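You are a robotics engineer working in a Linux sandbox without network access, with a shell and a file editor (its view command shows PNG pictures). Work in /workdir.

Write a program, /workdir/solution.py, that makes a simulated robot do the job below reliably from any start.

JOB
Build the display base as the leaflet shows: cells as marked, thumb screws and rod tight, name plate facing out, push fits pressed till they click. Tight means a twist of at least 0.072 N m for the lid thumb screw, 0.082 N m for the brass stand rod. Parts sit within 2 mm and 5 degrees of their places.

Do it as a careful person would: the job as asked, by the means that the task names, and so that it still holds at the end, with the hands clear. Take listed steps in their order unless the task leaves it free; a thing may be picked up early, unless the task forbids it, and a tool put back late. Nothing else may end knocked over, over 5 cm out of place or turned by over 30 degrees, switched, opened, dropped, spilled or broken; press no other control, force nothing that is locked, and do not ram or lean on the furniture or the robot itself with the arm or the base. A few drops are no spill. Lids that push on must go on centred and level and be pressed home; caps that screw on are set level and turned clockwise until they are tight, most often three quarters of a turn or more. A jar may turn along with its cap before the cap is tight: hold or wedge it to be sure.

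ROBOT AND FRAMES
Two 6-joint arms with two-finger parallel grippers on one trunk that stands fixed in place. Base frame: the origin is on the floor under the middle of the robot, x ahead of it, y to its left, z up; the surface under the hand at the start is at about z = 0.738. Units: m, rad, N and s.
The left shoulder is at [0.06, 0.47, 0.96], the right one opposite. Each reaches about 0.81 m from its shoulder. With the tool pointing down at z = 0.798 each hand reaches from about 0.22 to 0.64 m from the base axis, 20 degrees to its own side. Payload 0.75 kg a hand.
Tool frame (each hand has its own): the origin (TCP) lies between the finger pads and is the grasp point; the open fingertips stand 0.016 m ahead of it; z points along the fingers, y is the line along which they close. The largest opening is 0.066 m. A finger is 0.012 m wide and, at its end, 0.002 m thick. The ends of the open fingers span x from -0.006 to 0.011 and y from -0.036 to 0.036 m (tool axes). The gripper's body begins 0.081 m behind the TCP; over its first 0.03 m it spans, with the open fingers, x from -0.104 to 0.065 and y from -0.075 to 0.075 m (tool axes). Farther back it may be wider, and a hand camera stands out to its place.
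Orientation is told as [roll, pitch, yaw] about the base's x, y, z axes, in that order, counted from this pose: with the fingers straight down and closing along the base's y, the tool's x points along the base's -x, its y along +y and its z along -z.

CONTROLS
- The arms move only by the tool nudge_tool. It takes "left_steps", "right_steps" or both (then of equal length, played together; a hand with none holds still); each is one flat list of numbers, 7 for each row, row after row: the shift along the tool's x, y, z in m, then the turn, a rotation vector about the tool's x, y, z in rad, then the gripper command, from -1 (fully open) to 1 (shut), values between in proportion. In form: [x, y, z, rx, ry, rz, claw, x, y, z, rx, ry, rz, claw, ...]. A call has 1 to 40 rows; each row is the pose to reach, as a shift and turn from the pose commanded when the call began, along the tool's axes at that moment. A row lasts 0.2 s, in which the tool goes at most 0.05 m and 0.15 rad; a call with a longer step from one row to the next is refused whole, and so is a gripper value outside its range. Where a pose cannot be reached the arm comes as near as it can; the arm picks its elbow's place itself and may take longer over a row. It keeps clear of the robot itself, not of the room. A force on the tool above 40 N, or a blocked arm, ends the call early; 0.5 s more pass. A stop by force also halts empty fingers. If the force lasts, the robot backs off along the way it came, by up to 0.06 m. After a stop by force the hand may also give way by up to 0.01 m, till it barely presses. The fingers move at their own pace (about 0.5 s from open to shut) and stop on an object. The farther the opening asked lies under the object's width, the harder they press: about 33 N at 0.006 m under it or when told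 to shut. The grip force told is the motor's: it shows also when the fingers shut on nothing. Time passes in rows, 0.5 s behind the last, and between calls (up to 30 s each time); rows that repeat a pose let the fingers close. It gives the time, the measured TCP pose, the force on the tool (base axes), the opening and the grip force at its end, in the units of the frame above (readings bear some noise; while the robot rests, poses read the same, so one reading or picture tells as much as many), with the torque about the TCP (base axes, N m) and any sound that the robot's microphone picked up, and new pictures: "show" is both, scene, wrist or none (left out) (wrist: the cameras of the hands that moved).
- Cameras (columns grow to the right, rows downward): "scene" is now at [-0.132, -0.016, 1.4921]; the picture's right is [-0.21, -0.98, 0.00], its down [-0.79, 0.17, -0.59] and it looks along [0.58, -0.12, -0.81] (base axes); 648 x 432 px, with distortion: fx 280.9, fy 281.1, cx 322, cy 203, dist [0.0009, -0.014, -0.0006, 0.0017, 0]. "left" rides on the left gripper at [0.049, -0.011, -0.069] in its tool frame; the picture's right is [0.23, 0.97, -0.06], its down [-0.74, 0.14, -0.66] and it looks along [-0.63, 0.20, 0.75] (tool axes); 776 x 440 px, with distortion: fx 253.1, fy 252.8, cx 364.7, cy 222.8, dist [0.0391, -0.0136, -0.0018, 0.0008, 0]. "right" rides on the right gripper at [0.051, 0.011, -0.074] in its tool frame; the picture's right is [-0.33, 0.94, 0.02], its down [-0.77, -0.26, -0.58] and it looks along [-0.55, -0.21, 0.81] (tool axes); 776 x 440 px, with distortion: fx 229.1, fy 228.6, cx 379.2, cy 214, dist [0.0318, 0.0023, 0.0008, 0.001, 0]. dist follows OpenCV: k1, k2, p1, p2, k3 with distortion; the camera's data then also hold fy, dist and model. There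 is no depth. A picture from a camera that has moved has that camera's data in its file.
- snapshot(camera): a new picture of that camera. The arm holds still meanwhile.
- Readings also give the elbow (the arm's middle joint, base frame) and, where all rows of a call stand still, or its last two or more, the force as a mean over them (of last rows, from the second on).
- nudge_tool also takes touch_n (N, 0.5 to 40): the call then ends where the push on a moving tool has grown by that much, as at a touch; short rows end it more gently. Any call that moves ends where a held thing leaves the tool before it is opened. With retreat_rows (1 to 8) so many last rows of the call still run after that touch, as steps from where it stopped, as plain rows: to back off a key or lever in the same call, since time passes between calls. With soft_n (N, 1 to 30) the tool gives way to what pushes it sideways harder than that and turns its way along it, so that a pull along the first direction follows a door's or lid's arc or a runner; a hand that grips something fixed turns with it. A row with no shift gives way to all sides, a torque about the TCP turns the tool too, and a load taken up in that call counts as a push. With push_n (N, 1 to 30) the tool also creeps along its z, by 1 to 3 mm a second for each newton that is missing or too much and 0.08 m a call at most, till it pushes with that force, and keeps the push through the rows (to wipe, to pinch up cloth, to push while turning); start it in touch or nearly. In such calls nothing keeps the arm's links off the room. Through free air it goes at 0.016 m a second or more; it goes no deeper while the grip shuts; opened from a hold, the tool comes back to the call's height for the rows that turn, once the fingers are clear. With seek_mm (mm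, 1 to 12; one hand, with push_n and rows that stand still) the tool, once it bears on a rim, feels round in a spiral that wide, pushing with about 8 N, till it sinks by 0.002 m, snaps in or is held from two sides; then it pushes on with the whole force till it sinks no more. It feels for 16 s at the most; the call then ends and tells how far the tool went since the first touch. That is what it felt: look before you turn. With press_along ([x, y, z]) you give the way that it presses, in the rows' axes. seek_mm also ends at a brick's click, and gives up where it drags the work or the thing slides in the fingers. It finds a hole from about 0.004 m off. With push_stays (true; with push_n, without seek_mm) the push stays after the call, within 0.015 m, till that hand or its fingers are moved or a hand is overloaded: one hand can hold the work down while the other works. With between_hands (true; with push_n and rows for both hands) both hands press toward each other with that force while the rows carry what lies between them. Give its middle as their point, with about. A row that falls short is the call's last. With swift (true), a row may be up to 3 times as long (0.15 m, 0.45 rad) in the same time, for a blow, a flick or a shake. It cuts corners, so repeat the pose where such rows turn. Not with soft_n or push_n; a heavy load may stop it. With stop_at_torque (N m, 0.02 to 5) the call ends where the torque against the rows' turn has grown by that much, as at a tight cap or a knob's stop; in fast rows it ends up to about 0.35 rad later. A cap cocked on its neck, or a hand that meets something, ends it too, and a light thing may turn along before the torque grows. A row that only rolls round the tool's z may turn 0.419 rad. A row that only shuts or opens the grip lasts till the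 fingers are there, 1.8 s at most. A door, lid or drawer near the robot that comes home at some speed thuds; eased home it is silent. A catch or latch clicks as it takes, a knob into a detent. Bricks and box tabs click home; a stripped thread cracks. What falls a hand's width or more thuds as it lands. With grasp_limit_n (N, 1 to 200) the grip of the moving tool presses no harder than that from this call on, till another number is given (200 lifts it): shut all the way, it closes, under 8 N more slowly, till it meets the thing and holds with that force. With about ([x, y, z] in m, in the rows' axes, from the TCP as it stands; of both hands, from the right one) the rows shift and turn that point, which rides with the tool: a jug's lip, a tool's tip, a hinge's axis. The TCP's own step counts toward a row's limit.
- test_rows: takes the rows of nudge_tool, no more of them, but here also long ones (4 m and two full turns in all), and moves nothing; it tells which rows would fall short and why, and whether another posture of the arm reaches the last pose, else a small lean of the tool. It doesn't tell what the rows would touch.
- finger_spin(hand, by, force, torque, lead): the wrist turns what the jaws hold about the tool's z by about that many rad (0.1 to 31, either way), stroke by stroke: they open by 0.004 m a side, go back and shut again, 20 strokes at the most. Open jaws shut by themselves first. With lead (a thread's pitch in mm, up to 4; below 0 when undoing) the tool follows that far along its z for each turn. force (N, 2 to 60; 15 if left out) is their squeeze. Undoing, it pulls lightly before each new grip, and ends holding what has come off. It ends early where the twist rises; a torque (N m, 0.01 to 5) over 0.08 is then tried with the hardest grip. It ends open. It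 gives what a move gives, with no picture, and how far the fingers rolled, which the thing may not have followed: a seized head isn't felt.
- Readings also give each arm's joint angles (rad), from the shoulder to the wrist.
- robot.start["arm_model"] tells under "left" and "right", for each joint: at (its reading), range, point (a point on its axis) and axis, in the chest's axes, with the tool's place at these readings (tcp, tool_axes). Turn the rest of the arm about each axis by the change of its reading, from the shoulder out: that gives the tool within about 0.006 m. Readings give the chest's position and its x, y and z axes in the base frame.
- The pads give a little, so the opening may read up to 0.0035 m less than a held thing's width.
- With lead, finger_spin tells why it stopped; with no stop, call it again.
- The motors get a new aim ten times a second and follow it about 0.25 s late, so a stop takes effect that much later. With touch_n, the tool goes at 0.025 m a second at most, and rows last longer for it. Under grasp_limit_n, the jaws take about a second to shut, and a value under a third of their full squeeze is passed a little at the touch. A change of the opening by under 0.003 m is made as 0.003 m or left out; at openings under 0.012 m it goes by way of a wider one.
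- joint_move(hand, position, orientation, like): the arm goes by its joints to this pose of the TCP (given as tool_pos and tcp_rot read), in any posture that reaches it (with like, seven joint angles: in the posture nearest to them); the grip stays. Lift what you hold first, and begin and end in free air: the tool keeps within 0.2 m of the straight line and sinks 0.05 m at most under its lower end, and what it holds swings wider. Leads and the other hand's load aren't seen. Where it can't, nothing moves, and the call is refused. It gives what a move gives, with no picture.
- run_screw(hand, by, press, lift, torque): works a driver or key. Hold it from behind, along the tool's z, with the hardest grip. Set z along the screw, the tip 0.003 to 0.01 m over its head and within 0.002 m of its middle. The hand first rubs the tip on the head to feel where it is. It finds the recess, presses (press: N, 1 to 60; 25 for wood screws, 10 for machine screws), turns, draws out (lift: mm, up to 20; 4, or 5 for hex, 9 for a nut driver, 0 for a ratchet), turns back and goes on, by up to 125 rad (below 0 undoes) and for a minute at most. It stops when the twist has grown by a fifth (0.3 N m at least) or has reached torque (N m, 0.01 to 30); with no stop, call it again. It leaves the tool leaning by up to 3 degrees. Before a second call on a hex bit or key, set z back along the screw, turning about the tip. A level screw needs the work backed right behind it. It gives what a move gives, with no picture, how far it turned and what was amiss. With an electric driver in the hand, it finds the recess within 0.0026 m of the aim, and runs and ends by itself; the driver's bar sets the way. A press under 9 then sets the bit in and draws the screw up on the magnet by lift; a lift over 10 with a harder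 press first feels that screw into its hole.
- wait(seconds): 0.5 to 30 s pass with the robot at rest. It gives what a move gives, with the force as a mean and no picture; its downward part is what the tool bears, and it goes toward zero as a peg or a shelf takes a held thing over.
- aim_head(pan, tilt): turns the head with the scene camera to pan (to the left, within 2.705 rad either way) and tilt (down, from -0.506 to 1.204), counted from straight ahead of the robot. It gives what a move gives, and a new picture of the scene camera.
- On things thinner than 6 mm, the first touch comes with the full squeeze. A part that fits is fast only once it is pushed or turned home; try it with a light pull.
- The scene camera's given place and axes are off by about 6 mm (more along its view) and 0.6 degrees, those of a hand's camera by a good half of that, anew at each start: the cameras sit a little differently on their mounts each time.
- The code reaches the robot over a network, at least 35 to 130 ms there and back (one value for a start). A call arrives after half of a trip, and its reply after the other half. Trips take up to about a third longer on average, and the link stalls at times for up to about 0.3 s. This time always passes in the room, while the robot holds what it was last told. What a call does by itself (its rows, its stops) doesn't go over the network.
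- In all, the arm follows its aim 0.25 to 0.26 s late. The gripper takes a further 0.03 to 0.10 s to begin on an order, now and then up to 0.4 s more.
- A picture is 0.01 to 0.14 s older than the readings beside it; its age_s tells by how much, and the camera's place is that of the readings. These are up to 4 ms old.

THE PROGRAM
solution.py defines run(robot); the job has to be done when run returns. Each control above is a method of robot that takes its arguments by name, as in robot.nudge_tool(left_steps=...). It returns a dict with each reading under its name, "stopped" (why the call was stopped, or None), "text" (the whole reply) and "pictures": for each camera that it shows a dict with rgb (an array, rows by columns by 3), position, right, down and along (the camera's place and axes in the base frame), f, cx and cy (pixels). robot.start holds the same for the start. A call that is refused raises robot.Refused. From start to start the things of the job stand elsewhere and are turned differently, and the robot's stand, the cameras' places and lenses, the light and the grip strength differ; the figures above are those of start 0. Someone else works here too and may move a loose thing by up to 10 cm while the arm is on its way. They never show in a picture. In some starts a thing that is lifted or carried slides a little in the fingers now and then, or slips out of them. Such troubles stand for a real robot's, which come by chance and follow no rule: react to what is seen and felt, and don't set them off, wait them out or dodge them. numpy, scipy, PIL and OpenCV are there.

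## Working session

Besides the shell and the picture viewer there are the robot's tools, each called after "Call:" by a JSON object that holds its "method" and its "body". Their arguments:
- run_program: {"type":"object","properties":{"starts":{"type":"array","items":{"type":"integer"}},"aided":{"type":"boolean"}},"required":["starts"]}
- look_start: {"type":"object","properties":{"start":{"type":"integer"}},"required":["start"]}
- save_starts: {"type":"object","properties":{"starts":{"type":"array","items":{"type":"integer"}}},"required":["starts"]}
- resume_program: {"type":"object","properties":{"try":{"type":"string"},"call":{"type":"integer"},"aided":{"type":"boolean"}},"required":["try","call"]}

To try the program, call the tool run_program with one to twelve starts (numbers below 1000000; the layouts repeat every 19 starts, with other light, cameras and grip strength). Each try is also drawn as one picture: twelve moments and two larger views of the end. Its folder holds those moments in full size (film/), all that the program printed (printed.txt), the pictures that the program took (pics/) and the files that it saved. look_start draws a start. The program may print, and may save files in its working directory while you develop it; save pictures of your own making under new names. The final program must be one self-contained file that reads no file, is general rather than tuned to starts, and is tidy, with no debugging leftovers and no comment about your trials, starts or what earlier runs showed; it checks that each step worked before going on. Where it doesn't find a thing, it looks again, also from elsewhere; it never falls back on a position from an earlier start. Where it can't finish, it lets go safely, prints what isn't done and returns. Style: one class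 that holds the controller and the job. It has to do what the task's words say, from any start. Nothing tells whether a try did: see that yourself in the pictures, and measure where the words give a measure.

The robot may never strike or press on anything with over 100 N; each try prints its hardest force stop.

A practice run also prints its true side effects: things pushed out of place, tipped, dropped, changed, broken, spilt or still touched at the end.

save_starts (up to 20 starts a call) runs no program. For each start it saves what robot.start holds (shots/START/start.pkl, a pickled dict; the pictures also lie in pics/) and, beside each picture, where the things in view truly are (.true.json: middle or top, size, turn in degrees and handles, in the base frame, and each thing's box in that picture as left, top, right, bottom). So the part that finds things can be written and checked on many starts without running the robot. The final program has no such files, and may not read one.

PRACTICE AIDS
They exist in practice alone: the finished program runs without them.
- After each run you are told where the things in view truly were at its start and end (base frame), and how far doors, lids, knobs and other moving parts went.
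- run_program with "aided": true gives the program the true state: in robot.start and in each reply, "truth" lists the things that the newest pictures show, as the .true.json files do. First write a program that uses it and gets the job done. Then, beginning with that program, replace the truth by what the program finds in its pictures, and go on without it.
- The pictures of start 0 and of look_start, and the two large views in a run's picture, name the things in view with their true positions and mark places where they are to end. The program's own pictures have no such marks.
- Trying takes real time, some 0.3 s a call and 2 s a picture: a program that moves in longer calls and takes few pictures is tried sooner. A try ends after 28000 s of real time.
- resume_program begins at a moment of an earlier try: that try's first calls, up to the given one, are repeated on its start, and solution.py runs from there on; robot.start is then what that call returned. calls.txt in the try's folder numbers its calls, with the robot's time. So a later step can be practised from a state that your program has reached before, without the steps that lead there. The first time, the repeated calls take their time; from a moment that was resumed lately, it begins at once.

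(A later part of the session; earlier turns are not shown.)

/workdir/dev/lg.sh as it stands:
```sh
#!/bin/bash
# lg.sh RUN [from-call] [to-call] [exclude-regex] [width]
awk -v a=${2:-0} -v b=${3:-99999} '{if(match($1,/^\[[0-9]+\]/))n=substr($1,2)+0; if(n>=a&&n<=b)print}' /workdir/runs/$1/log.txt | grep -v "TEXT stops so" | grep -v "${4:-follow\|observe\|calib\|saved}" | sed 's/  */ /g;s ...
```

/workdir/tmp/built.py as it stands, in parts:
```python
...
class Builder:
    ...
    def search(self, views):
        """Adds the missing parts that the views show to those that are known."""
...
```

Call:
{"method": "run_program", "body": {"starts": [38,24,25,31,35,36,37,21], "aided": true}}

```text
start 38: the program ran to its end; ended at 1724 s after 742 calls; force stops 0; side effects: none; picture: runs/036_start38/film.png
truly, at the start (base frame, m): base lid middle [0.566, -0.283, 0.755], turned 95.0 degrees; name plate middle [0.368, -0.329, 0.758], turned 82.0 degrees; battery cell middle [0.412, 0.286, 0.753], turned 133.0 degrees; battery cell middle [0.491, 0.169, 0.753], turned -112.0 degrees; battery cell middle [0.453, 0.076, 0.754], turned -96.0 degrees; dimmer board middle [0.397, 0.209, 0.77], turned 6.0 degrees; flasher module middle [0.321, 0.22, 0.752], turned -106.0 degrees; lid thumb screw middle [0.426, -0.347, 0.754], turned 75.0 degrees; lid thumb screw middle [0.388, -0.277, 0.754], turned 176.0 degrees; dimmer cap middle [0.36, -0.229, 0.754], turned 39.0 degrees; uplight lamp middle [0.389, -0.205, 0.757], turned 86.0 degrees; uplight lamp middle [0.344, 0.143, 0.757], turned -126.0 degrees; brass stand rod middle [0.516, 0.249, 0.814], turned 124.0 degrees; hull mount middle [0.584, 0.249, 0.76], turned -144.0 degrees; display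 base box middle [0.488, -0.09, 0.763], turned -86.0 degrees; display base board middle [0.469, -0.091, 0.755], turned -86.0 degrees
truly, at the end (base frame, m): base lid middle [0.484, -0.094, 0.784], turned -86.0 degrees; name plate middle [0.443, -0.061, 0.792], turned -86.0 degrees; lid thumb screw middle [0.489, -0.174, 0.78], turned 41.0 degrees; lid thumb screw middle [0.478, -0.014, 0.78], turned -67.0 degrees; dimmer cap middle [0.471, -0.14, 0.789], turned 51.0 degrees; uplight lamp middle [0.511, -0.041, 0.791], turned 129.0 degrees; uplight lamp middle [0.518, -0.143, 0.79], turned 166.0 degrees; brass stand rod middle [0.484, -0.094, 0.834], turned 87.0 degrees; hull mount middle [0.484, -0.094, 0.903], turned -100.0 degrees; yellow duster middle [0.462, -0.672, 0.757], its own corners [[0.536, -0.603, 0.739], [0.559, -0.713, 0.739], [0.443, -0.632, 0.778], [0.399, -0.566, 0.739]], 23% lying open
calls 742 real 3977 wall 3611 cpu 234 failed [] undone [] setbacks 0

start 24: the program ran to its end; ended at 2106 s after 929 calls; force stops 1, the hardest at 43 N; side effects: none; picture: runs/036_start24/film.png
truly, at the start (base frame, m): base lid middle [0.534, -0.235, 0.76], turned -78.0 degrees; name plate middle [0.363, -0.309, 0.763], turned 85.0 degrees; battery cell middle [0.312, 0.19, 0.758], turned 122.0 degrees; battery cell middle [0.494, 0.224, 0.758], turned 55.0 degrees; battery cell middle [0.322, 0.369, 0.75], turned -121.0 degrees; dimmer board middle [0.416, 0.254, 0.772], turned 134.0 degrees; flasher module middle [0.452, 0.222, 0.757], turned 75.0 degrees; lid thumb screw middle [0.43, -0.313, 0.759], turned 83.0 degrees; lid thumb screw middle [0.355, -0.25, 0.759], turned 13.0 degrees; dimmer cap middle [0.423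, -0.351, 0.759], turned 180.0 degrees; uplight lamp middle [0.356, -0.187, 0.762], turned -179.0 degrees; uplight lamp middle [0.458, 0.123, 0.762], turned -22.0 degrees; brass stand rod middle [0.493, 0.289, 0.818], turned -85.0 degrees; hull mount middle [0.545, 0.315, 0.765], turned 72.0 degrees; display base box middle [0.473, -0.045, 0.768], turned -85.0 degrees; display base board middle [0.454, -0.046, 0.76], turned -85.0 degrees
truly, at the end (base frame, m): base lid middle [0.461, -0.048, 0.788], turned -81.0 degrees; name plate middle [0.417, -0.019, 0.796], turned -81.0 degrees; lid thumb screw middle [0.473, -0.126, 0.784], turned 171.0 degrees; lid thumb screw middle [0.449, 0.03, 0.784], turned 152.0 degrees; dimmer cap middle [0.452, -0.094, 0.793], turned -151.0 degrees; uplight lamp middle [0.499, -0.092, 0.795], turned -160.0 degrees; uplight lamp middle [0.483, 0.006, 0.795], turned -64.0 degrees; brass stand rod middle [0.461, -0.048, 0.837], turned -60.0 degrees; hull mount middle [0.461, -0.048, 0.906], turned -1.0 degrees; yellow duster middle [0.46, -0.628, 0.762], its own corners [[0.533, -0.556, 0.744], [0.558, -0.666, 0.744], [0.441, -0.587, 0.783], [0.395, -0.522, 0.745]], 23% lying open
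calls 929 real 4728 wall 4365 cpu 260 failed [] undone [] setbacks 5

start 25: the program ran to its end; ended at 1563 s after 714 calls; force stops 0; side effects: none; picture: runs/036_start25/film.png
truly, at the start (base frame, m): base lid middle [0.487, -0.394, 0.752], turned -75.0 degrees; name plate middle [0.334, -0.414, 0.755], turned 97.0 degrees; battery cell middle [0.436, 0.219, 0.742], turned -173.0 degrees; battery cell middle [0.447, 0.093, 0.75], turned 113.0 degrees; battery cell middle [0.303, 0.002, 0.75], turned -138.0 degrees; dimmer board middle [0.353, 0.184, 0.759], turned -46.0 degrees; flasher module middle [0.506, 0.1, 0.748], turned 118.0 degrees; lid thumb screw middle [0.358, -0.486, 0.751], turned -134.0 degrees; lid thumb screw middle [0.302, -0.437, 0.751], turned 168.0 degrees; dimmer cap middle [0.351, -0.348, 0.751], turned 59.0 degrees; uplight lamp middle [0.348, 0.083, 0.753], turned 71.0 degrees; uplight lamp middle [0.384, -0.38, 0.753], turned 150.0 degrees; brass stand rod middle [0.5, 0.132, 0.808], turned -90.0 degrees; hull mount middle [0.56, -0.134, 0.756], turned 22.0 degrees; display base box middle [0.456, -0.187, 0.759], turned -90.0 degrees; display base board middle [0.437, -0.187, 0.752], turned -90.0 degrees
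truly, at the end (base frame, m): base lid middle [0.453, -0.189, 0.779], turned -90.0 degrees; name plate middle [0.416, -0.155, 0.786], turned -90.0 degrees; battery cell middle [0.453, -0.151, 0.761], turned -90.0 degrees; battery cell middle [0.479, -0.151, 0.761], turned -89.0 degrees; dimmer board middle [0.453, -0.228, 0.772], turned -90.0 degrees; flasher module middle [0.47, -0.225, 0.765], turned 90.0 degrees; lid thumb screw middle [0.453, -0.265, 0.775], turned -141.0 degrees; lid thumb screw middle [0.453, -0.114, 0.775], turned -165.0 degrees; dimmer cap middle [0.438, -0.232, 0.784], turned 4.0 degrees; uplight lamp middle [0.483, -0.237, 0.785], turned -77.0 degrees; uplight lamp middle [0.482, -0.141, 0.785], turned 176.0 degrees; brass stand rod middle [0.453, -0.19, 0.826], turned 38.0 degrees; hull mount middle [0.453, -0.19, 0.892], turned 26.0 degrees; yellow duster middle [0.397, -0.767, 0.754], its own corners [[0.475, -0.702, 0.736], [0.492, -0.813, 0.736], [0.381, -0.726, 0.775], [0.341, -0.657, 0.737]], 23% lying open
calls 714 real 3588 wall 3168 cpu 267 failed [] undone [] setbacks 1

start 31: the program ran to its end; ended at 1766 s after 802 calls; force stops 1, the hardest at 40 N; side effects: none; picture: runs/036_start31/film.png
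truly, at the start (base frame, m): base lid middle [0.513, -0.306, 0.762], turned -82.0 degrees; name plate middle [0.357, -0.319, 0.765], turned 78.0 degrees; battery cell middle [0.538, 0.272, 0.76], turned -41.0 degrees; battery cell middle [0.419, 0.283, 0.76], turned 168.0 degrees; battery cell middle [0.476, 0.268, 0.76], turned 69.0 degrees; dimmer board middle [0.387, 0.156, 0.774], turned -27.0 degrees; flasher module middle [0.396, 0.057, 0.759], turned -80.0 degrees; lid thumb screw middle [0.311, -0.248, 0.761], turned 82.0 degrees; lid thumb screw middle [0.391, -0.414, 0.761], turned -67.0 degrees; dimmer cap middle [0.312, -0.328, 0.761], turned 117.0 degrees; uplight lamp middle [0.349, -0.264, 0.764], turned -82.0 degrees; uplight lamp middle [0.514, 0.213, 0.764], turned 12.0 degrees; brass stand rod middle [0.532, 0.237, 0.82], turned 17.0 degrees; hull mount middle [0.573, -0.19, 0.767], turned 97.0 degrees; display base box middle [0.468, -0.091, 0.77], turned -93.0 degrees; display base board middle [0.449, -0.09, 0.762], turned -93.0 degrees
truly, at the end (base frame, m): base lid middle [0.461, -0.094, 0.79], turned -91.0 degrees; name plate middle [0.424, -0.058, 0.798], turned -91.0 degrees; lid thumb screw middle [0.463, -0.016, 0.786], turned -118.0 degrees; lid thumb screw middle [0.46, -0.173, 0.786], turned -59.0 degrees; dimmer cap middle [0.445, -0.138, 0.795], turned 128.0 degrees; uplight lamp middle [0.493, -0.045, 0.797], turned -115.0 degrees; uplight lamp middle [0.49, -0.145, 0.796], turned -157.0 degrees; brass stand rod middle [0.461, -0.094, 0.839], turned 178.0 degrees; hull mount middle [0.461, -0.094, 0.908], turned 135.0 degrees; yellow duster middle [0.377, -0.667, 0.764], its own corners [[0.458, -0.606, 0.746], [0.469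, -0.717, 0.746], [0.363, -0.624, 0.785], [0.326, -0.553, 0.747]], 23% lying open
calls 802 real 3863 wall 3547 cpu 212 failed [] undone [] setbacks 4

start 35: the program ran to its end; ended at 1392 s after 615 calls; force stops 2, the hardest at 40 N; side effects: lb lamp1 is still touched; picture: runs/036_start35/film.png
truly, at the start (base frame, m): base lid middle [0.545, -0.311, 0.756], turned -82.0 degrees; name plate middle [0.356, -0.321, 0.759], turned 86.0 degrees; battery cell middle [0.389, 0.297, 0.754], turned -159.0 degrees; battery cell middle [0.584, 0.294, 0.754], turned 71.0 degrees; battery cell middle [0.394, 0.099, 0.755], turned -40.0 degrees; dimmer board middle [0.517, 0.163, 0.763], turned -168.0 degrees; flasher module middle [0.489, 0.273, 0.752], turned -179.0 degrees; lid thumb screw middle [0.318, -0.103, 0.755], turned 141.0 degrees; lid thumb screw middle [0.422, -0.303, 0.755], turned 170.0 degrees; dimmer cap middle [0.525, 0.328, 0.746], turned 22.0 degrees; uplight lamp middle [0.422, -0.401, 0.757], turned -124.0 degrees; uplight lamp middle [0.339, -0.219, 0.757], turned 121.0 degrees; brass stand rod middle [0.527, 0.26, 0.815], turned -89.0 degrees; hull mount middle [0.626, 0.15, 0.751], turned 118.0 degrees; display base box middle [0.483, -0.08, 0.764], turned -89.0 degrees; display base board middle [0.463, -0.08, 0.756], turned -89.0 degrees
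truly, at the end (base frame, m): base lid middle [0.467, -0.091, 0.784], turned -89.0 degrees; name plate middle [0.357, -0.321, 0.759], turned 86.0 degrees; dimmer board middle [0.468, -0.131, 0.777], turned -89.0 degrees; lid thumb screw middle [0.465, -0.01, 0.78], turned 135.0 degrees; lid thumb screw middle [0.469, -0.171, 0.78], turned -141.0 degrees; dimmer cap middle [0.525, 0.328, 0.746], turned 22.0 degrees; uplight lamp middle [0.423, -0.401, 0.757], turned -124.0 degrees; uplight lamp middle [0.497, -0.04, 0.805], turned 7.0 degrees; brass stand rod middle [0.528, 0.26, 0.815], turned -89.0 degrees; hull mount middle [0.626, 0.15, 0.751], turned 118.0 degrees; display base box middle [0.467, -0.091, 0.764], turned -89.0 degrees; display base board middle [0.464, -0.08, 0.756], turned -89.0 degrees; display base leaflet middle [0.79, -0.064, 0.871], turned -88.0 degrees
calls 615 real 2963 wall 2621 cpu 221 failed ['lamp', 'CRASH'] undone ['lamp', 'lamp', 'cap', 'plate', 'rod', 'mount'] setbacks 5

start 36: the program ran to its end; ended at 1644 s after 732 calls; force stops 0; side effects: none; picture: runs/036_start36/film.png
truly, at the start (base frame, m): base lid middle [0.52, -0.345, 0.76], turned -86.0 degrees; name plate middle [0.363, -0.371, 0.763], turned 94.0 degrees; battery cell middle [0.432, 0.144, 0.758], turned -20.0 degrees; battery cell middle [0.405, 0.069, 0.761], turned -1.0 degrees; battery cell middle [0.291, 0.215, 0.758], turned -116.0 degrees; dimmer board middle [0.484, 0.274, 0.766], turned -114.0 degrees; flasher module middle [0.313, 0.104, 0.756], turned 38.0 degrees; lid thumb screw middle [0.393, -0.323, 0.759], turned 148.0 degrees; lid thumb screw middle [0.34, -0.312, 0.759], turned 109.0 degrees; dimmer cap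 middle [0.332, 0.224, 0.759], turned -164.0 degrees; uplight lamp middle [0.337, -0.352, 0.762], turned 22.0 degrees; uplight lamp middle [0.409, -0.384, 0.762], turned 159.0 degrees; brass stand rod middle [0.487, 0.213, 0.819], turned -86.0 degrees; hull mount middle [0.574, 0.011, 0.765], turned 120.0 degrees; display base box middle [0.462, -0.125, 0.768], turned -86.0 degrees; display base board middle [0.443, -0.126, 0.76], turned -86.0 degrees
truly, at the end (base frame, m): base lid middle [0.439, -0.154, 0.788], turned -69.0 degrees; name plate middle [0.391, -0.134, 0.796], turned -69.0 degrees; lid thumb screw middle [0.468, -0.229, 0.785], turned -7.0 degrees; lid thumb screw middle [0.412, -0.08, 0.785], turned -161.0 degrees; dimmer cap middle [0.441, -0.202, 0.794], turned 154.0 degrees; uplight lamp middle [0.487, -0.19, 0.795], turned 57.0 degrees; uplight lamp middle [0.451, -0.096, 0.795], turned -166.0 degrees; brass stand rod middle [0.44, -0.154, 0.838], turned -50.0 degrees; hull mount middle [0.44, -0.154, 0.908], turned 145.0 degrees; yellow duster middle [0.44, -0.708, 0.762], its own corners [[0.514, -0.637, 0.744], [0.538, -0.747, 0.744], [0.422, -0.667, 0.783], [0.377, -0.601, 0.744]], 23% lying open
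calls 732 real 3533 wall 3252 cpu 188 failed ['screw'] undone [] setbacks 4

start 37: the program ran to its end; ended at 1684 s after 742 calls; force stops 0; side effects: none; picture: runs/036_start37/film.png
truly, at the start (base frame, m): base lid middle [0.549, -0.299, 0.755], turned -81.0 degrees; name plate middle [0.373, -0.355, 0.758], turned 86.0 degrees; battery cell middle [0.308, 0.151, 0.753], turned -80.0 degrees; battery cell middle [0.302, 0.237, 0.753], turned 166.0 degrees; battery cell middle [0.465, 0.189, 0.753], turned -31.0 degrees; dimmer board middle [0.375, 0.248, 0.762], turned 33.0 degrees; flasher module middle [0.501, 0.287, 0.752], turned 166.0 degrees; lid thumb screw middle [0.342, -0.21, 0.754], turned 168.0 degrees; lid thumb screw middle [0.46, -0.365, 0.754], turned -32.0 degrees; dimmer cap middle [0.321, 0.032, 0.754], turned -21.0 degrees; uplight lamp middle [0.354, -0.295, 0.757], turned -162.0 degrees; uplight lamp middle [0.485, -0.402, 0.757], turned -167.0 degrees; brass stand rod middle [0.479, 0.241, 0.812], turned -104.0 degrees; hull mount middle [0.516, 0.152, 0.76], turned -67.0 degrees; display base box middle [0.47, -0.087, 0.763], turned -83.0 degrees; display base board middle [0.451, -0.089, 0.755], turned -83.0 degrees
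truly, at the end (base frame, m): base lid middle [0.46, -0.093, 0.783], turned -81.0 degrees; name plate middle [0.418, -0.065, 0.79], turned -81.0 degrees; lid thumb screw middle [0.448, -0.017, 0.779], turned -115.0 degrees; lid thumb screw middle [0.473, -0.17, 0.779], turned -8.0 degrees; dimmer cap middle [0.453, -0.139, 0.788], turned -48.0 degrees; uplight lamp middle [0.498, -0.137, 0.79], turned -153.0 degrees; uplight lamp middle [0.482, -0.04, 0.789], turned -120.0 degrees; brass stand rod middle [0.461, -0.093, 0.831], turned -128.0 degrees; hull mount middle [0.461, -0.093, 0.898], turned -4.0 degrees; yellow duster middle [0.474, -0.67, 0.757], its own corners [[0.545, -0.597, 0.739], [0.573, -0.705, 0.739], [0.453, -0.631, 0.778], [0.406, -0.567, 0.74]], 23% lying open
calls 742 real 3943 wall 3592 cpu 216 failed [] undone [] setbacks 0

start 21: the program ran to its end; ended at 2007 s after 880 calls; force stops 0; side effects: none; picture: runs/036_start21/film.png
truly, at the start (base frame, m): base lid middle [0.473, -0.264, 0.752], turned 83.0 degrees; name plate middle [0.3, -0.295, 0.755], turned 76.0 degrees; battery cell middle [0.484, 0.189, 0.751], turned -78.0 degrees; battery cell middle [0.315, -0.172, 0.751], turned 9.0 degrees; battery cell middle [0.283, 0.22, 0.751], turned -80.0 degrees; dimmer board middle [0.345, 0.21, 0.765], turned -165.0 degrees; flasher module middle [0.46, 0.311, 0.749], turned -179.0 degrees; lid thumb screw middle [0.395, -0.247, 0.751], turned -31.0 degrees; lid thumb screw middle [0.298, -0.235, 0.751], turned 99.0 degrees; dimmer cap middle [0.416, 0.296, 0.751], turned 100.0 degrees; uplight lamp middle [0.423, -0.4, 0.754], turned -128.0 degrees; uplight lamp middle [0.357, -0.243, 0.754],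 turned -92.0 degrees; brass stand rod middle [0.474, 0.271, 0.809], turned -89.0 degrees; hull mount middle [0.544, -0.078, 0.757], turned -19.0 degrees; display base box middle [0.434, -0.055, 0.76], turned -89.0 degrees; display base board middle [0.416, -0.056, 0.752], turned -89.0 degrees
truly, at the end (base frame, m): base lid middle [0.429, -0.055, 0.78], turned -89.0 degrees; name plate middle [0.39, -0.02, 0.787], turned -89.0 degrees; lid thumb screw middle [0.428, 0.023, 0.776], turned 41.0 degrees; lid thumb screw middle [0.431, -0.132, 0.776], turned 58.0 degrees; dimmer cap middle [0.415, -0.098, 0.785], turned 125.0 degrees; uplight lamp middle [0.46, -0.103, 0.786], turned -98.0 degrees; uplight lamp middle [0.459, -0.005, 0.786], turned -28.0 degrees; brass stand rod middle [0.429, -0.055, 0.828], turned -137.0 degrees; hull mount middle [0.429, -0.055, 0.895], turned -5.0 degrees; yellow duster middle [0.384, -0.636, 0.754], its own corners [[0.461, -0.57, 0.736], [0.48, -0.68, 0.736], [0.367, -0.595, 0.775], [0.326, -0.527, 0.737]], 23% lying open
calls 880 real 4111 wall 3741 cpu 275 failed [] undone [] setbacks 3
```

```bash
cd /workdir && cat > dev/rep.py <<'E'
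"""rep.py RUNNO: calls per step and the setbacks"""
import sys,glob,re
for f in sorted(glob.glob(f'/workdir/runs/{sys.argv[1]}_*/log.txt')):
    L=open(f).read().splitlines();S=[(int(l.split(']')[0][1:]),l.split()[3]) for l in L if '=====' in l];end=int(L[-1].split()[-1]) if L[-1].startswith('saved') else 0
    print('==',f.split('/')[-2],*[f'{k[:2]}{b-a}' for (a,k),(b,_) in zip(S,S[1:]+[(end,0)])])
    for l in L:
        if re.search('SETBACK|GIVE|Error|AGAIN|heard.*(pop|thud|crack)',l): print('   ',re.sub(r'stopped in row.*?hand\):|\(the readings.*?measured one|; the commanded pose is now the measured one|<build','',re.sub(' +',' ',l)).replace('SETBACK ','')[:170])
E
python dev/rep.py 036
```

```text
== 036_start21 ce25 ce41 ce55 bo27 fl44 li37 sc42 sc126 la41 la44 ca28 pl12 pl102 pl22 pl53 ro98 mo42
    [554] the plate is not where it was recognise<read_plate<fetch<place
    [656] the fingers missed the plate pick<fetch<place
    [678] the fingers missed the plate pick<fetch<place
== 036_start24 ce37 ce37 ce35 bo45 fl47 li31 sc46 sc167 la66 la22 la100 ca26 pl40 ro132 mo10 mo45
    [538] the left arm was  the force on the tool passed its limit at 43 N  halted<send<bear<press_home<poke<fasten
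    [539] the left arm was  the held thing left the tool halted<send<bear<press<free_hands<recover
    [629] the lamp does not click poke<fasten
    [654] the lamp does not click poke<fasten
    [874] the right arm finds no free way travel<park<call_up<pick<fetch<place
== 036_start25 ce26 ce40 ce53 bo28 fl45 li51 sc45 sc114 la23 la25 ca26 pl20 pl54 ro91 mo39
    [521] the fingers missed the plate pick<fetch<place
== 036_start31 ce27 ce19 ce26 ce59 bo29 fl26 li38 sc26 sc166 la43 la45 ca26 pl43 ro33 ro109 mo45
    [78] the left arm was  the held thing left the tool halted<send<follow<lift<pick<fetch<place
    [284] the right arm was  the force on the tool passed its limit at 40 N  halted<send<bear<rub<drag_in<thread_in<insert<place
    [634] the left arm can't reach that far bear<rub<drag_in<thread_in<insert<place
    [676] the left arm can't reach that far bear<rub<drag_in<thread_in<insert<place
== 036_start35 ce38 ce38 ce55 bo44 fl28 fl26 li30 sc25 sc182 la96 la12
    [235] the flasher is not where it was recognise<pick<fetch<place
    [549] the right arm was  the force on the tool passed its limit at 40 N  halted<send<bear<press_home<poke<fasten
    [572] the lamp does not click poke<fasten
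    [594] the lamp does not click poke<fasten
    [614] the right arm fell short halted<follow<travel<insert<place
    [614] GIVE UP lamp
== 036_start36 ce24 ce26 ce41 bo42 fl26 li35 sc46 sc160 la42 la26 ca60 pl34 ro89 mo40
    [392] the right arm was  the held thing left the tool halted<send<bear<twist<tighten<fasten
    [407] the right arm was  the held thing left the tool halted<send<bear<twist<tighten<fasten
    [423] the right arm was  the held thing left the tool halted<send<bear<press<twist<tighten<fasten
    [438] the right arm was  the held thing left the tool halted<send<bear<twist<tighten<fasten
    [438] GIVE UP screw
== 036_start37 ce36 ce53 ce25 bo41 fl45 li62 sc28 sc166 la25 la26 ca28 pl33 ro89 mo44
== 036_start38 ce25 ce26 ce44 bo48 fl45 li55 sc45 sc167 la24 la43 ca24 pl43 ro89 mo27
```

```bash
cd /workdir && bash dev/lg.sh 036_start36 335 470 "follow\|saved\|mat\|fit\|grip\|press" 135 | grep -v "^.*TEXT" | cut -c1-150 | head -60
```

```text
[335] NOTE 4.03 0.040 tip z 40.0 TRUE [80.2 0.4 35] yaw -75.0 tilt 0 box [0.462, -0.125] -86.0
[337] observe box 0.77 687 [0 -0.3 0] [-0.2 -0.1 0]
[339] >> twist 2 [80.4 0.2 39.1] w 14.0 F [6.8 4.5 0.4]
[340] NOTE 3.13 0.022 tip z 39.1 TRUE [80.2 0.4 34] yaw -47.0 tilt 0 box [0.462, -0.125] -86.0
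[342] observe box 0.77 678 [0.2 0 0] [0.1 -0.1 0]
[344] >> twist 2 [80.5 0.1 37.9] w 14.0 F [6.5 3.9 0.5]
[345] NOTE 2.54 0.033 tip z 37.9 TRUE [80.2 0.4 33] yaw -20.0 tilt 0 box [0.462, -0.125] -86.0
[347] observe box 0.76 680 [-0.1 0.2 0] [0.1 -0.1 -0.1]
[349] >> twist 2 [81.1 -0.1 36.7] w 14.0 F [3.3 1.4 0]
[350] NOTE 1.92 0.066 tip z 36.8 TRUE [79.2 0.5 33] yaw 9.0 tilt 0 box [0.462, -0.126] -86.0
[352] observe box 0.77 677 [0.2 0 0] [-0.1 -0.1 0]
[354] >> twist 2 [80.9 0 35.3] w 14.0 F [7.1 4.2 0.4]
[355] NOTE 1.24 0.135 tip z 35.4 TRUE [79.2 0.5 33] yaw -20.0 tilt 0 box [0.462, -0.126] -86.0
[357] observe box 0.80 676 [0 -0.1 0.1] [0.1 0 0]
[359] >> twist 2 [81.2 -0.4 35.6] w 14.0 F [3.6 2 -0.3]
[360] NOTE 0.95 0.128 tip z 35.6 TRUE [79.2 0.5 33] yaw -24.0 tilt 0 box [0.462, -0.126] -86.0
[362] SWING right 340 tilt 0 z 33
[365] observe box 0.83 643 [-0.4 0.5 -0.2] [-0.3 0 0]
[367] observe box 0.76 571 [0.5 -0.4 -0.1] [-0.1 0.3 0.2]
[369] >> twist 5 [-78.2 -0.6 39.1] w 14.0 F [4.8 2.9 0.9]
[370] NOTE 3.89 0.041 tip z 39.3 TRUE [-80.2 -0.4 35] yaw 149.0 tilt 0 box [0.462, -0.126] -86.0
[372] observe box 0.78 570 [0.5 -0.5 -0.1] [0 0.3 0.1]
[375] >> twist 2 [-77.3 -2.4 35.5] w 14.0 F [-0.7 -0.3 -7.5]
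[376] NOTE 3.31 -0.003 tip z 35.4 TRUE [-80.2 -0.4 34] yaw 177.0 tilt 0 box [0.462, -0.126] -86.0
[378] observe box 0.79 570 [0.5 -0.8 0.1] [-0.3 0.3 0]
[381] >> twist 2 [-78.5 -1.8 37.6] w 14.0 F [4.7 4.3 -0.1]
[382] NOTE 2.74 0.046 tip z 37.9 TRUE [-80.3 0 34] yaw -152.0 tilt 0 box [0.462, -0.126] -85.0
[384] observe box 0.81 566 [0.1 -0.8 0] [-0.3 0.2 0.1]
[386] >> twist 2 [-78.4 -2.7 37] w 14.0 F [-0.3 -1.4 -7.6]
[387] NOTE 1.97 0.059 tip z 37.0 TRUE [-79.3 -0.1 33] yaw -124.0 tilt 0 box [0.461, -0.126] -85.0
[389] observe box 0.77 566 [0.6 -0.7 0.1] [-0.1 0.3 0.1]
[392] >> twist 2 [-87.7 -9 37.2] w 0.0 F [-0.1 0.2 2.3]
[392] SETBACK the right arm was stopped in row 25 (right hand): the held thing left the tool; the commanded pose is now the measured on
[398] observe box 0.94 662 [3.6 -3.1 3.7] [-0.7 -0.6 0]
[400] observe box 0.97 518 [-0.3 0.4 0.1] [-0.2 -0.1 0]
[400] SEATED True [0 0 1.8] tilt 1.4 TRUE [-79.8 0.1 33] yaw -150.0 tilt 0 box [0.457, -0.132] -82.0
[400] SWING right 340 tilt 0 z 33
[403] observe box 0.75 701 [0.3 0 -0.1] [-0.3 0 -0.1]
[405] observe box 0.73 573 [-0.2 -0.4 -0.1] [0.2 0.1 0.1]
[407] >> twist 5 [-80.1 -17.7 34.5] w 0.0 F [0.7 0.5 1.1]
[407] SETBACK the right arm was stopped in row 27 (right hand): the held thing left the tool; the commanded pose is now the measured on
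[413] observe box 0.91 597 [5.9 -6.1 4.3] [-0.4 -0.3 0]
[415] observe box 0.96 636 [-0.2 0.1 0] [0.1 -0.1 0.1]
[415] SEATED True [0 0 1.3] tilt 1.9 TRUE [-79.6 0.6 33] yaw -166.0 tilt 0 box [0.45, -0.139] -78.0
[415] SWING right 340 tilt 0 z 33
[418] observe box 0.80 696 [-0.3 -0.3 -0.1] [-0.1 0 -0.2]
[420] observe box 0.78 644 [0.1 0.1 -0.1] [0.1 0.2 0]
[422] >> twist 5 [-72.1 -29.1 33.5] w 6.2 F [9.3 15.6 -1.1]
[429] observe box 0.96 656 [6 -6.2 4.3] [0.2 -0.2 0.1]
[431] observe box 0.92 565 [-0.2 0.3 0] [0 -0.1 0]
[431] SEATED True [0 0 1.5] tilt 1.5 TRUE [-80.4 -0.9 33] yaw -164.0 tilt 0 box [0.445, -0.146] -74.0
[431] SWING right 340 tilt 0 z 33
[434] observe box 0.88 761 [0 -0.4 -0.2] [0.1 0 -0.1]
[436] observe box 0.77 666 [-0.2 0 -0.1] [0 0.1 0.1]
[438] >> twist 5 [-65.7 -41.6 34] w 0.0 F [1.9 1.2 1.6]
[438] SETBACK the right arm was stopped in row 27 (right hand): the held thing left the tool; the commanded pose is now the measured on
[438] GIVE UP screw
[441] ===== 8 lamp t 2396 sim 1034
[441] PICK lamp right cost 0.0 True [0 0 9.7] 6.0 tilt [-1, 0] at [258 -71.5 -0.3]
[452] held lamp 0.92 66 [-0.1 0.1 0 0.2 0 0] crop 87
```

```bash
cd /workdir && for s in 35 24 21 31 36 38; do python dev/short.py 036_start$s lamp; done; grep -h "ENTERED\|SEATED" runs/036_start35/log.txt | tail -5 | cut -c1-150
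```

```text
== 036_start35 
[507] PICK r True tilt [-14, -15] L(-0.9,0.6,6.3) r(-0.8,0.5,5.3) 6(-0.8,0.7,4.4) 9(-0.7,0.7,3.4) 12(-0.6,0.7,3.1) 15(0.4,-0.1,0.5) 16(0.4,-0.1,0.4) 19(0.6,-0.7,-2.1) 20(0.7,-1,-2.8) <True z47 t7>
  [535] POKE 6(-47.7,26.5,53) 9(-46.9,25.5,52.7) 12(-46.4,25,52.3) 15(-46.4,25.1,52.2) 18(-46.4,25,52.2) 21(-46.4,25,52.2) 24(-46.3,25,52.2) 27(-46.2,25,52.2) 30(-46.2,24.7,52.7) !!SETBACK the right arm was  the force on the tool passed its limit at 4 <True z47 t9>
  [557] POKE 6(-49.1,25.4,52.8) 9(-48.6,25.3,52.5) 12(-47.8,25.1,52.2) 15(-47.7,25.3,52.1) 18(-47.7,25.3,52) 21(-47.7,25.3,52) 24(-47.7,25.4,51.9) 27(-47.7,25.3,51.9) 30(-47.6,25.1,51.9) !!SETBACK the lamp does not click poke<fasten<build <True z46 t9>
  [579] POKE 6(-45.5,27.1,53) 7(-45.5,27.3,53) 10(-45.5,26.7,52.7) 13(-45.6,26.7,52.8) 16(-45.7,26.9,52.6) 19(-45.7,27,52.6) 22(-45.5,26.8,52.6) 25(-45.4,26.8,52.4) 28(-45.5,26.8,52.4) !!SETBACK the lamp does not click poke<fasten<build
[603] PICK r True tilt [-15, -15] !!SETBACK the right arm fell short halted<follow<travel<insert<place<bui !!GIVE UP lamp
== 036_start24 
[488] PICK l True tilt [-15, -15] L(2.5,1.8,8) r(-0.4,-0.5,6.7) r(-0.1,-0.3,5.2) 6(0,-0.1,4.8) 9(0,0,4.8) 12(-0.1,-0.1,4.8) 15(-0,0,4.8) 18(-1.7,-1.1,-1.2) 19(-1.7,-1,-1.3) 22(-1.7,-0.9,-1.4) <True z47 t20>
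  [523] POKE 6(-59.5,19.1,55.1) 9(-64.3,20.7,51.2) 10(-64.3,20.8,51.2) 13(-64.3,20.8,51.2) 16(-64.3,21,51.2) 19(-64.3,21.2,51.1) 22(-64.4,21.1,51.1) 25(-64.5,21.2,50.9) 28(-64.8,20.3,51.5) !!SETBACK the left arm was  the force on the tool passed its limit at 43 !!SETBACK the left arm was  the held thing left the tool; the commanded  <False z47 t18>
[554] PICK l True tilt [-13, -30] L(-0.2,0.2,6.4) r(-1.2,-0.9,5.1) 6(-1.3,-0.7,4.9) 9(-1.3,-0.6,3.5) SNAP 10(-1.6,-0.6,0.4)
[576] PICK r True tilt [-8, -7] L(0,-0.6,6) 6(0,-0.8,4.5) 7(0.1,-0.8,4.2) 10(0.4,-0.9,1.4) 11(0.6,-1.2,0.1) 12(0.6,-1,-2.3) 13(0.5,-0.8,-2.5) 16(0.5,-0.8,-2.5) 19(0.4,-0.8,-2.5) 22(0.5,-0.8,-2.4) <True z46 t7>
  [612] POKE 6(35.4,27.2,52) 9(35.5,27.3,52) 12(36,26.6,51.6) 15(36,26.7,51.6) 18(36.1,26.7,51.6) 21(36.2,26.7,51.5) 24(36.2,26.6,51.6) 27(36.3,26.5,51.6) 30(36.3,26.7,51.5) !!SETBACK the lamp does not click poke<fasten<build <True z45 t8>
  [637] POKE 6(35.8,22.6,52) 9(36.9,23.8,50.8) 10(36.9,24,50.8) 13(36.9,24,50.7) 16(36.9,24,50.6) 19(36.9,23.9,50.7) 22(36.9,23.9,50.6) 25(37,23.8,50.6) 28(36.9,23.9,50.5) !!SETBACK the lamp does not click poke<fasten<build <True z44 t6>
  [661] POKE 6(38.4,26.8,49.9) 9(38.2,26.3,49.6) 12(38.4,26.2,49.6) 15(38.5,26.1,49.7) 18(38.6,26.1,49.7) 21(38.6,26.1,49.6) 24(38.7,26.2,49.6) 27(38.7,26.2,49.5) SNAP 30(39,26.5,48.9)
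== 036_start21 
[438] PICK r True tilt [-14, -15] L(0.2,0.1,5.2) 6(0.5,0.1,4.7) 9(0.4,0.3,3.7) 12(0.6,0.2,2.7) 13(1.2,-0.3,-0.9) 14(1.3,-0.7,-3.2) <True z46 t5>
  [469] POKE 6(-52.1,26.6,52.2) 9(-52.9,27.4,51.8) 12(-51.5,26.2,50.1) SNAP 13(-51.6,26.3,48.7)
[479] PICK r True tilt [0, 0] L(-0.3,0.4,6.4) r(-0.2,0.1,6.4) r(0.3,-0.3,6.2) 6(0.2,-0.2,5.9) 9(-0.1,0.1,4.7) 10(-0.4,0.3,3.4) 11(-0.4,0.3,3.3) 14(-0.2,0.1,0.6) 15(0.1,-0.4,-3.1) <True z46 t4>
  [510] POKE 6(48.3,25.8,51.7) 9(48.2,26,51.5) 12(48.3,25.9,51.5) 15(48.3,25.9,51.3) SNAP 18(48.7,25.8,47.8)
== 036_start31 
[458] PICK r True tilt [-7, -7] L(-0.8,1.5,2.6) 6(-0.6,1.4,2.3) 9(-0.7,1.6,2.1) 12(0.8,0.2,-0.9) 13(1.2,-0.3,-4.3) <True z46 t3>
  [485] POKE 6(-50.1,24.9,52.5) 9(-49.9,24.7,52.5) 12(-49.7,24.6,52.3) 15(-48.5,23.5,51.5) 18(-48.4,23.6,51.4) 21(-48.4,23.6,51.3) 24(-48.3,23.5,51.3) SNAP 27(-49.4,24.3,48.8)
[501] PICK l False tilt [-21, -30]
[519] PICK r True tilt [0, 0] L(-0,0.6,4.5) 6(0.2,0.5,3.6) 9(0.3,0.6,0.9) SNAP 10(0.4,0.6,-1)
== 036_start36 
[441] PICK r True tilt [-1, 0] L(0.7,-0.5,6.4) r(0.7,-0.3,5.5) 6(0.8,-0.5,4.1) 7(0.7,-0.4,4) 10(0.6,-0.3,3.9) 13(0.5,-0.4,2.9) 16(1.3,-1,-3.4) <True z46 t9>
  [472] POKE 6(-31.8,-9.8,52.5) 9(-31.8,-9.8,52.4) 12(-31.9,-9.6,52.3) 15(-31.9,-9.6,52.2) SNAP 18(-31.5,-10,49.8)
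[483] PICK r True tilt [0, 0] L(-0.7,1.5,4.8) 6(-0.8,1.6,4) 9(-0.7,1.4,1.8) 10(-0.7,1.4,0.7) SNAP 11(-0.8,1.3,-0.7)
== 036_start38 
[492] PICK r True tilt [-15, -15] L(1,-0.4,6.1) 6(1.2,-0.4,4.2) 7(1,-0.1,3.9) 10(1,-0.3,2.7) SNAP 11(0.9,-0.3,-0.2)
[516] PICK r True tilt [-25, -30] L(-0.1,-0.8,7.1) r(0,-1.1,6.6) r(0.6,-1.3,6.1) 6(0.7,-0.7,5.4) 9(0.7,-0.8,4.9) 12(0.7,-0.8,3.6) 13(0.8,-0.8,1.9) 14(1,-1.8,-2.1) 15(1,-1.6,-2.6) 18(1,-1.4,-2.5) 21(1.2,-1.5,-2.4) <True z47 t3>
  [549] POKE 6(53.2,26.5,52.7) 9(53.3,26.5,52.8) SNAP 12(53.2,26.1,49.5)
[531] ENTERED True [ 0.3  0.   3.6  4.6  4.3 -0.7] TRUE [-51.  31.  47.] yaw 58.0 tilt 7 box [0.476, -0.084] -90.0
[535] SEATED True [ 0.  -0.1  2. ] tilt 3.7 TRUE [-51.  31.  47.] yaw 58.0 tilt 7 box [0.476, -0.084] -90.0
[557] SEATED True [ 0.8 -0.8  2.4] tilt 3.7 TRUE [-50.  30.  47.] yaw 58.0 tilt 9 box [0.476, -0.084] -90.0
[579] SEATED True [ 0.8 -0.5  1.8] tilt 3.5 TRUE [-50.  31.  46.] yaw 57.0 tilt 9 box [0.476, -0.084] -90.0
[614] ENTERED False [  4.6 -10.8   4.7  -2.5  -2.4   0.8] TRUE [-52.5  30.9  48. ] yaw 8.0 tilt 4 box [0.467, -0.091] -89.0
```

```bash
cd /workdir && bash dev/lg.sh 036_start21 548 742 "follow\|saved\|observe\|>> press\|TEXT" 125 | head -70; bash dev/lg.sh 036_start25 508 524 "follow\|saved\|observe\|>> press\|TEXT" 125
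```

```text
[549] held cap 0.70 189 [0 0 0 -0.3 -1 0.2] crop 104
[549] held cap 0.69 127 [-0.1 0 0.1 -0.3 -1 0.1] crop 105
[549] ENTERED True [0.2 -0.1 0 -0.3 0.5 1.1] TRUE [42.7 -14.7 41] yaw 125.0 tilt 0 box [0.429, -0.055] -89.0
[550] grip 23.8 -> 23.4 0.1
[551] ===== 11 plate t 2832 sim 1188
[554] fit plate 0.36 106 [-0.1 -1.8 0.1 0.2 0.8 14] crop 106
[554] SETBACK the plate is not where it was recognise<read_plate<fetch<place<build
[556] grip 71.5 -> 65.5 0.0
[563] SEARCH 3 [('plate', 243, -129, 1)]
[563] ===== 11 plate t 2867 sim 1222
[565] fit plate 0.47 113 [-0.2 -0.2 0 0 0 0] crop 107
[565] LETTERS -1.0 0.000 0.000
[565] PLATE text faces [0 0 -1] up [0.1 1 0]
[565] ROUTE plate True cpu 11
[565] PICK plate right cost 8.14 False [0 0 15.1] -2.5 tilt [0, 0] at [242.7 -140.1 1.1]
[568] fit plate 0.95 73 [0.6 -0.2 0 1.7 0.6 0] crop 108
[572] fit plate 0.79 180 [0.1 0.2 -0.1 -0.1 -0.1 0.2] crop 109
[574] grip 0.0 -> 57.4 32.7
[576] held plate 0.72 205 [-0.2 0.1 0 0.1 0.7 0] crop 110
[578] held plate 0.77 205 [0 0.1 0.1 0.1 0.5 -0.1] crop 111
[582] grip 66.4 -> 66.1 0.0
[585] fit plate 0.61 109 [0.3 -0.1 0 0 0 0.1] crop 112
[585] LETTERS 1.0 0.000 0.000
[585] PLATE text faces [0 0 -1] up [0.7 -0.7 0]
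[585] PICK plate right cost 6.03 False [0 0 15.1] -4.5 tilt [-45, 45] at [-61.2 -111.1 1.3]
[587] fit plate 1.00 124 [-0.3 -0.6 0 -0.8 -0.8 -0.7] crop 113
[591] fit plate 1.00 268 [0 0 0 -0.2 0.5 0.5] crop 114
[593] grip 0.0 -> 57.4 33.1
[595] held plate 0.93 191 [-0.3 0.3 0.3 -0.3 -0.8 0.1] crop 115
[597] held plate 1.00 189 [0 0.1 0.2 -0.2 0.7 -0.1] crop 116
[602] grip 66.4 -> 66.1 0.1
[605] fit plate 0.36 100 [4.4 -2.2 -0.3 0.2 0.3 -1.3] crop 117
[605] MOVED plate [-13 -1.4 -11.6 2.2 90.3 -0.4]
[605] LETTERS -1.0 0.005 0.007
[607] fit plate 0.46 50 [1.8 0.1 0.1 -0.1 0 1.6] crop 118
[607] LETTERS -1.0 0.000 0.000
[607] PLATE text faces [0 0 -1] up [1 0 0]
[607] ROUTE plate True cpu 12
[607] PICK plate right cost 11.98 False [0 0 15.1] -2.5 tilt [-1, 0] at [-80.4 -117.3 0]
[609] fit plate 0.77 53 [-1.4 -0.2 0 0 0 -0.9] crop 119
[613] fit plate 0.82 248 [0.3 0.2 2.1 -0.4 -2.2 0.2] crop 120
[615] grip 0.0 -> 57.0 33.2
[617] held plate 0.95 205 [-0.7 -0.1 -0.2 -1.6 5.7 -1.1] crop 121
[619] held plate 0.75 204 [-0.1 0.5 1.6 -0.3 -8.2 1] crop 122
[623] grip 66.4 -> 66.1 0.0
[626] fit plate 0.54 122 [1.3 -0.4 0 -0.1 0.2 -0.4] crop 123
[626] LETTERS 1.0 0.000 0.000
[626] PLATE text faces [0 0 -1] up [0.7 -0.7 0]
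[626] PICK plate right cost 7.71 False [0 0 15.1] -4.5 tilt [-45, 45] at [-66 -109.2 2.2]
[628] fit plate 0.95 127 [0.3 -1.1 -0.1 0.5 -0.1 0] crop 124
[632] fit plate 0.98 183 [-1.3 1.7 -1.7 0.5 0.7 0.1] crop 125
[634] grip 0.0 -> 57.0 32.9
[636] held plate 0.97 189 [-0.8 -0.1 -0.5 0.2 2.4 0.7] crop 126
[638] held plate 0.94 188 [0 0.1 0.2 -0.3 -0.3 -0.4] crop 127
[642] grip 66.4 -> 66.1 0.0
[645] fit plate 0.81 78 [2.2 -1.1 -0.1 -0.3 0.4 -1] crop 128
[645] LETTERS 1.0 0.006 0.005
[647] fit plate 0.62 84 [-1.3 0.2 0 0 -0.3 -2.8] crop 129
[647] LETTERS -1.0 0.084 0.002
[647] PLATE text faces [-1 0 0] up [0 0 -1]
[647] PICK plate left cost 13.05 False [0 0 15.1] -4.5 tilt [44, -45] at [-58.9 -119.3 22.2]
[650] fit plate 0.87 113 [0.2 0.2 0 -0.2 -1.1 2.7] crop 130
[654] fit plate 0.89 274 [0.1 0 0.2 -0.1 -0.6 0] crop 131
[656] grip 0.0 -> 0.0 25.7
[656] SETBACK the fingers missed the plate pick<fetch<place<build
[658] grip 6.0 -> 5.9 0.2
[665] SEARCH 3 [('plate', -58, -119, 11)]
[665] ===== 11 plate t 3226 sim 1476
[667] fit plate 0.98 82 [0.3 0.1 0 0 -0.2 0.9] crop 132
[667] LETTERS 1.0 0.003 0.003
[508] held cap 0.91 144 [-0.1 0.1 0.1 -0.2 0 0] crop 107
[508] ENTERED True [0.1 -0.2 0.1 -0.2 0 0.5] TRUE [43 -15 40] yaw 5.0 tilt 0 box [0.453, -0.189] -90.0
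[509] grip 23.5 -> 23.4 0.0
[510] ===== 11 plate t 2800 sim 1115
[512] fit plate 0.97 77 [0.5 -2.9 0.1 0.5 -0.1 0.3] crop 108
[512] LETTERS 1.0 0.004 0.159
[514] fit plate 0.94 85 [-0.5 1.5 0 4.9 0.7 1.5] crop 109
[514] LETTERS -1.0 0.002 0.002
[514] PLATE text faces [-0.1 1 0.1] up [0 -0.1 1]
[514] PICK plate right cost 0.05 True [0 0 16.7] 6.5 tilt [1, 0] at [224.6 -119.2 -0.2]
[516] fit plate 0.95 72 [-4.1 11.4 0.1 -0.7 -2 -8.1] crop 110
[516] MOVED plate [-4.1 11.4 0.1 -0.7 -2 -8.1]
[520] fit plate 0.85 173 [-1.8 -0.4 1.1 0.1 1.1 0.3] crop 111
[521] grip 0.0 -> 0.0 25.9
[521] SETBACK the fingers missed the plate pick<fetch<place<build
[523] grip 6.0 -> 5.9 0.0
```

```bash
cd /workdir && bash dev/lg.sh 036_start31 276 292 "saved\|observe\|TEXT" 135;  bash dev/lg.sh 036_start31 612 634 "saved\|observe\|TEXT\|fit\|follow" 135; bash dev/lg.sh 036_start24 868 882 "saved\|observe\|TEXT\|fit" 135
```

```text
[276] held screw 0.86 135 [0.7 0.1 0.7 0.8 0.5 -0.8] crop 50
[277] follow r 5 to [78.8 -11.5 71.2] miss [0.8 -0.2 -0.7 0 0 -0.1] F [0.2 0.7 1.6]
[278] held screw 0.83 139 [0 -0.1 0.1 0.3 -0.6 -0.3] crop 51
[279] follow r 7 to [79 -13.2 66.4] miss [0.9 0.3 -0.1 -0.2 0 -0.1] F [0.2 -0.1 2.1]
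[280] follow r 1 to [76.8 -14.2 65.2] miss [-1.4 -0.8 -1 -0.3 0.1 0.3] F [-0.4 0.9 -1]
[281] follow r 1 to [78.2 -13.2 66.8] miss [0.1 0.2 0.6 0.2 0.1 0.1] F [-0.6 -1.8 0.3]
[282] follow r 3 to [78.1 -12.9 63.7] miss [0 0.6 1.2 0.3 0.1 0] F [-3.1 -4.3 4.3]
[283] >> rub 2 [0.7 -1.2 8.6 7.5 0.1 -0.2] w 13.9 F [5.3 4.9 -4.4] 
[284] >> rub 2 [1.4 -0.8 5.9 2.9 -0.2 -0.1] w 13.9 F [-1.1 -1.4 1.2] 
[284] SETBACK the right arm was stopped in row 13 (right hand): the force on the tool passed its limit at 40 N (the readings are from a
[284] ENTERED True [1.4 -0.8 5.9 2.9 -0.2 -0.1] TRUE [79.2 -0.5 37] yaw 168.0 tilt 3 box [0.465, -0.091] -94.0
[285] >> press 0 [0.7 -0.7 5.3 2.8 0.1 0.1] w 13.9 F [0 -1.2 -0.2] 
[286] grip 19.9 -> 19.9 0.0
[287] follow r 7 to [78.1 -13.9 97.7] miss [-0.3 -0.6 -1.5 0 -0.4 0.4] F [1 0 -3.8]
[289] follow r 23 to [83.7 -37.8 157.9] miss [-0.2 -0.6 0.2 0 0 -0.2] F [0.8 1.6 -3.1]
[291] follow r 16 to [122.1 2.8 151.5] miss [-0.5 -0.7 -1.3 0.1 -0.2 -0.2] F [-5.9 -2.1 0.4]
[292] fit screw 0.95 44 [0.2 -0.1 -0.1 0.4 0.9 0] crop 52
[292] SEATED True [0 0 2.9] tilt 1.0 TRUE [79.2 -0.5 35] yaw 168.0 tilt 0 box [0.465, -0.091] -94.0
[292] ===== 7 screw t 1573 sim 639
[292] PICK screw right cost 2.07 False [0 0 19.1] 5.0 tilt [0, 20] at [165.7 -137.5 7.2]
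[612] grip 50.0 -> 49.8 0.0
[615] SEATED True [-0.1 0.1 -0.4] tilt 1.2 TRUE [-35.3 -38.6 44] yaw -91.0 tilt 0 box [0.46, -0.094] -91.0
[615] ===== 12 rod t 3138 sim 1335
[615] PICK rod left cost 0.96 True [0 0 47.8] 9.0 tilt [-30, -30] at [-328.9 49.3 1.5]
[623] grip 0.0 -> 10.4 28.8
[625] held rod 0.79 169 [-0.1 -0.2 -0.5 -0.3 -1.2 0.2] crop 117
[627] held rod 0.88 170 [0 0.2 0.2 0.1 0.2 0] crop 118
[630] held rod 0.86 171 [0 0.1 0.1 0 -0.3 0] crop 119
[634] >> rub 2 [2.1 -0.9 23.7 -6.8 -4.5 0] w 10.4 F [6.9 -8.2 -1.9] 
[634] SETBACK the left arm can't reach that far bear<rub<drag_in<thread_in<insert<place<build
[634] ENTERED False [2.1 -0.9 23.7 -6.8 -4.5 0] TRUE [-2.1 6 108] yaw 30.0 tilt 8 box [0.46, -0.094] -91.0
[868] follow r 31 to [-7.4 -10.3 92.5] miss [0.4 0.7 -0.5 0 0.3 0.1] F [-8.1 -8.7 0.1]
[870] grip 0.0 -> 10.5 30.4
[871] >> twist 2 [-7.1 -11.6 74.5] w 10.3 F [-7 -8.4 2.1]
[872] >> press 0 [-7.1 -11.7 74.5] w 10.3 F [-3.5 -4.1 -2.2]
[872] NOTE -0.25 0.142 tip z 74.5 TRUE [0 0 85] yaw -59.0 tilt 0 box [0.462, -0.039] -80.0
[873] follow r 3 to [-7 -10.3 93.6] miss [-0.1 1 2.5 0.2 0 0] F [-4.7 -6.2 -1.2]
[874] follow r 6 to [-9.3 -12.5 119.6] miss [0.9 2 1.5 0 0 -0.4] F [0.8 1.5 -4.3]
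[874] ===== 13 mount t 4571 sim 1994
[874] PICK mount left cost 0.7 True [0 0 16.8] 6.0 tilt [-29, -30] at [-351.8 103.8 0.3]
[874] SETBACK the right arm finds no free way travel<park<call_up<pick<fetch<place<build
[875] >> press 0 [-8.3 -13.6 99.3] w 25.4 F [0.9 -0.3 -2.4]
[876] grip 31.4 -> 31.3 0.0
[877] follow r 7 to [-2.8 -18.9 155.3] miss [0.3 1.1 0.3 0.4 0.2 -0.3] F [1.6 2 -3.1]
[878] follow r 26 to [565.6 -288.2 282.3] miss [1.8 0.3 -0.7 0 -0.1 -0.3] F [2.9 -2.8 0.9]
[879] follow l 18 to [-352.8 103.5 143.3] miss [1 1.7 0.9 0.4 -0.3 0.2] F [-8.4 3.1 -0.5]
[881] follow l 20 to [-360.7 98.5 136.9] miss [0 -0.2 -0.9 0 0 0.2] F [8.1 -2.2 -0.9]
```

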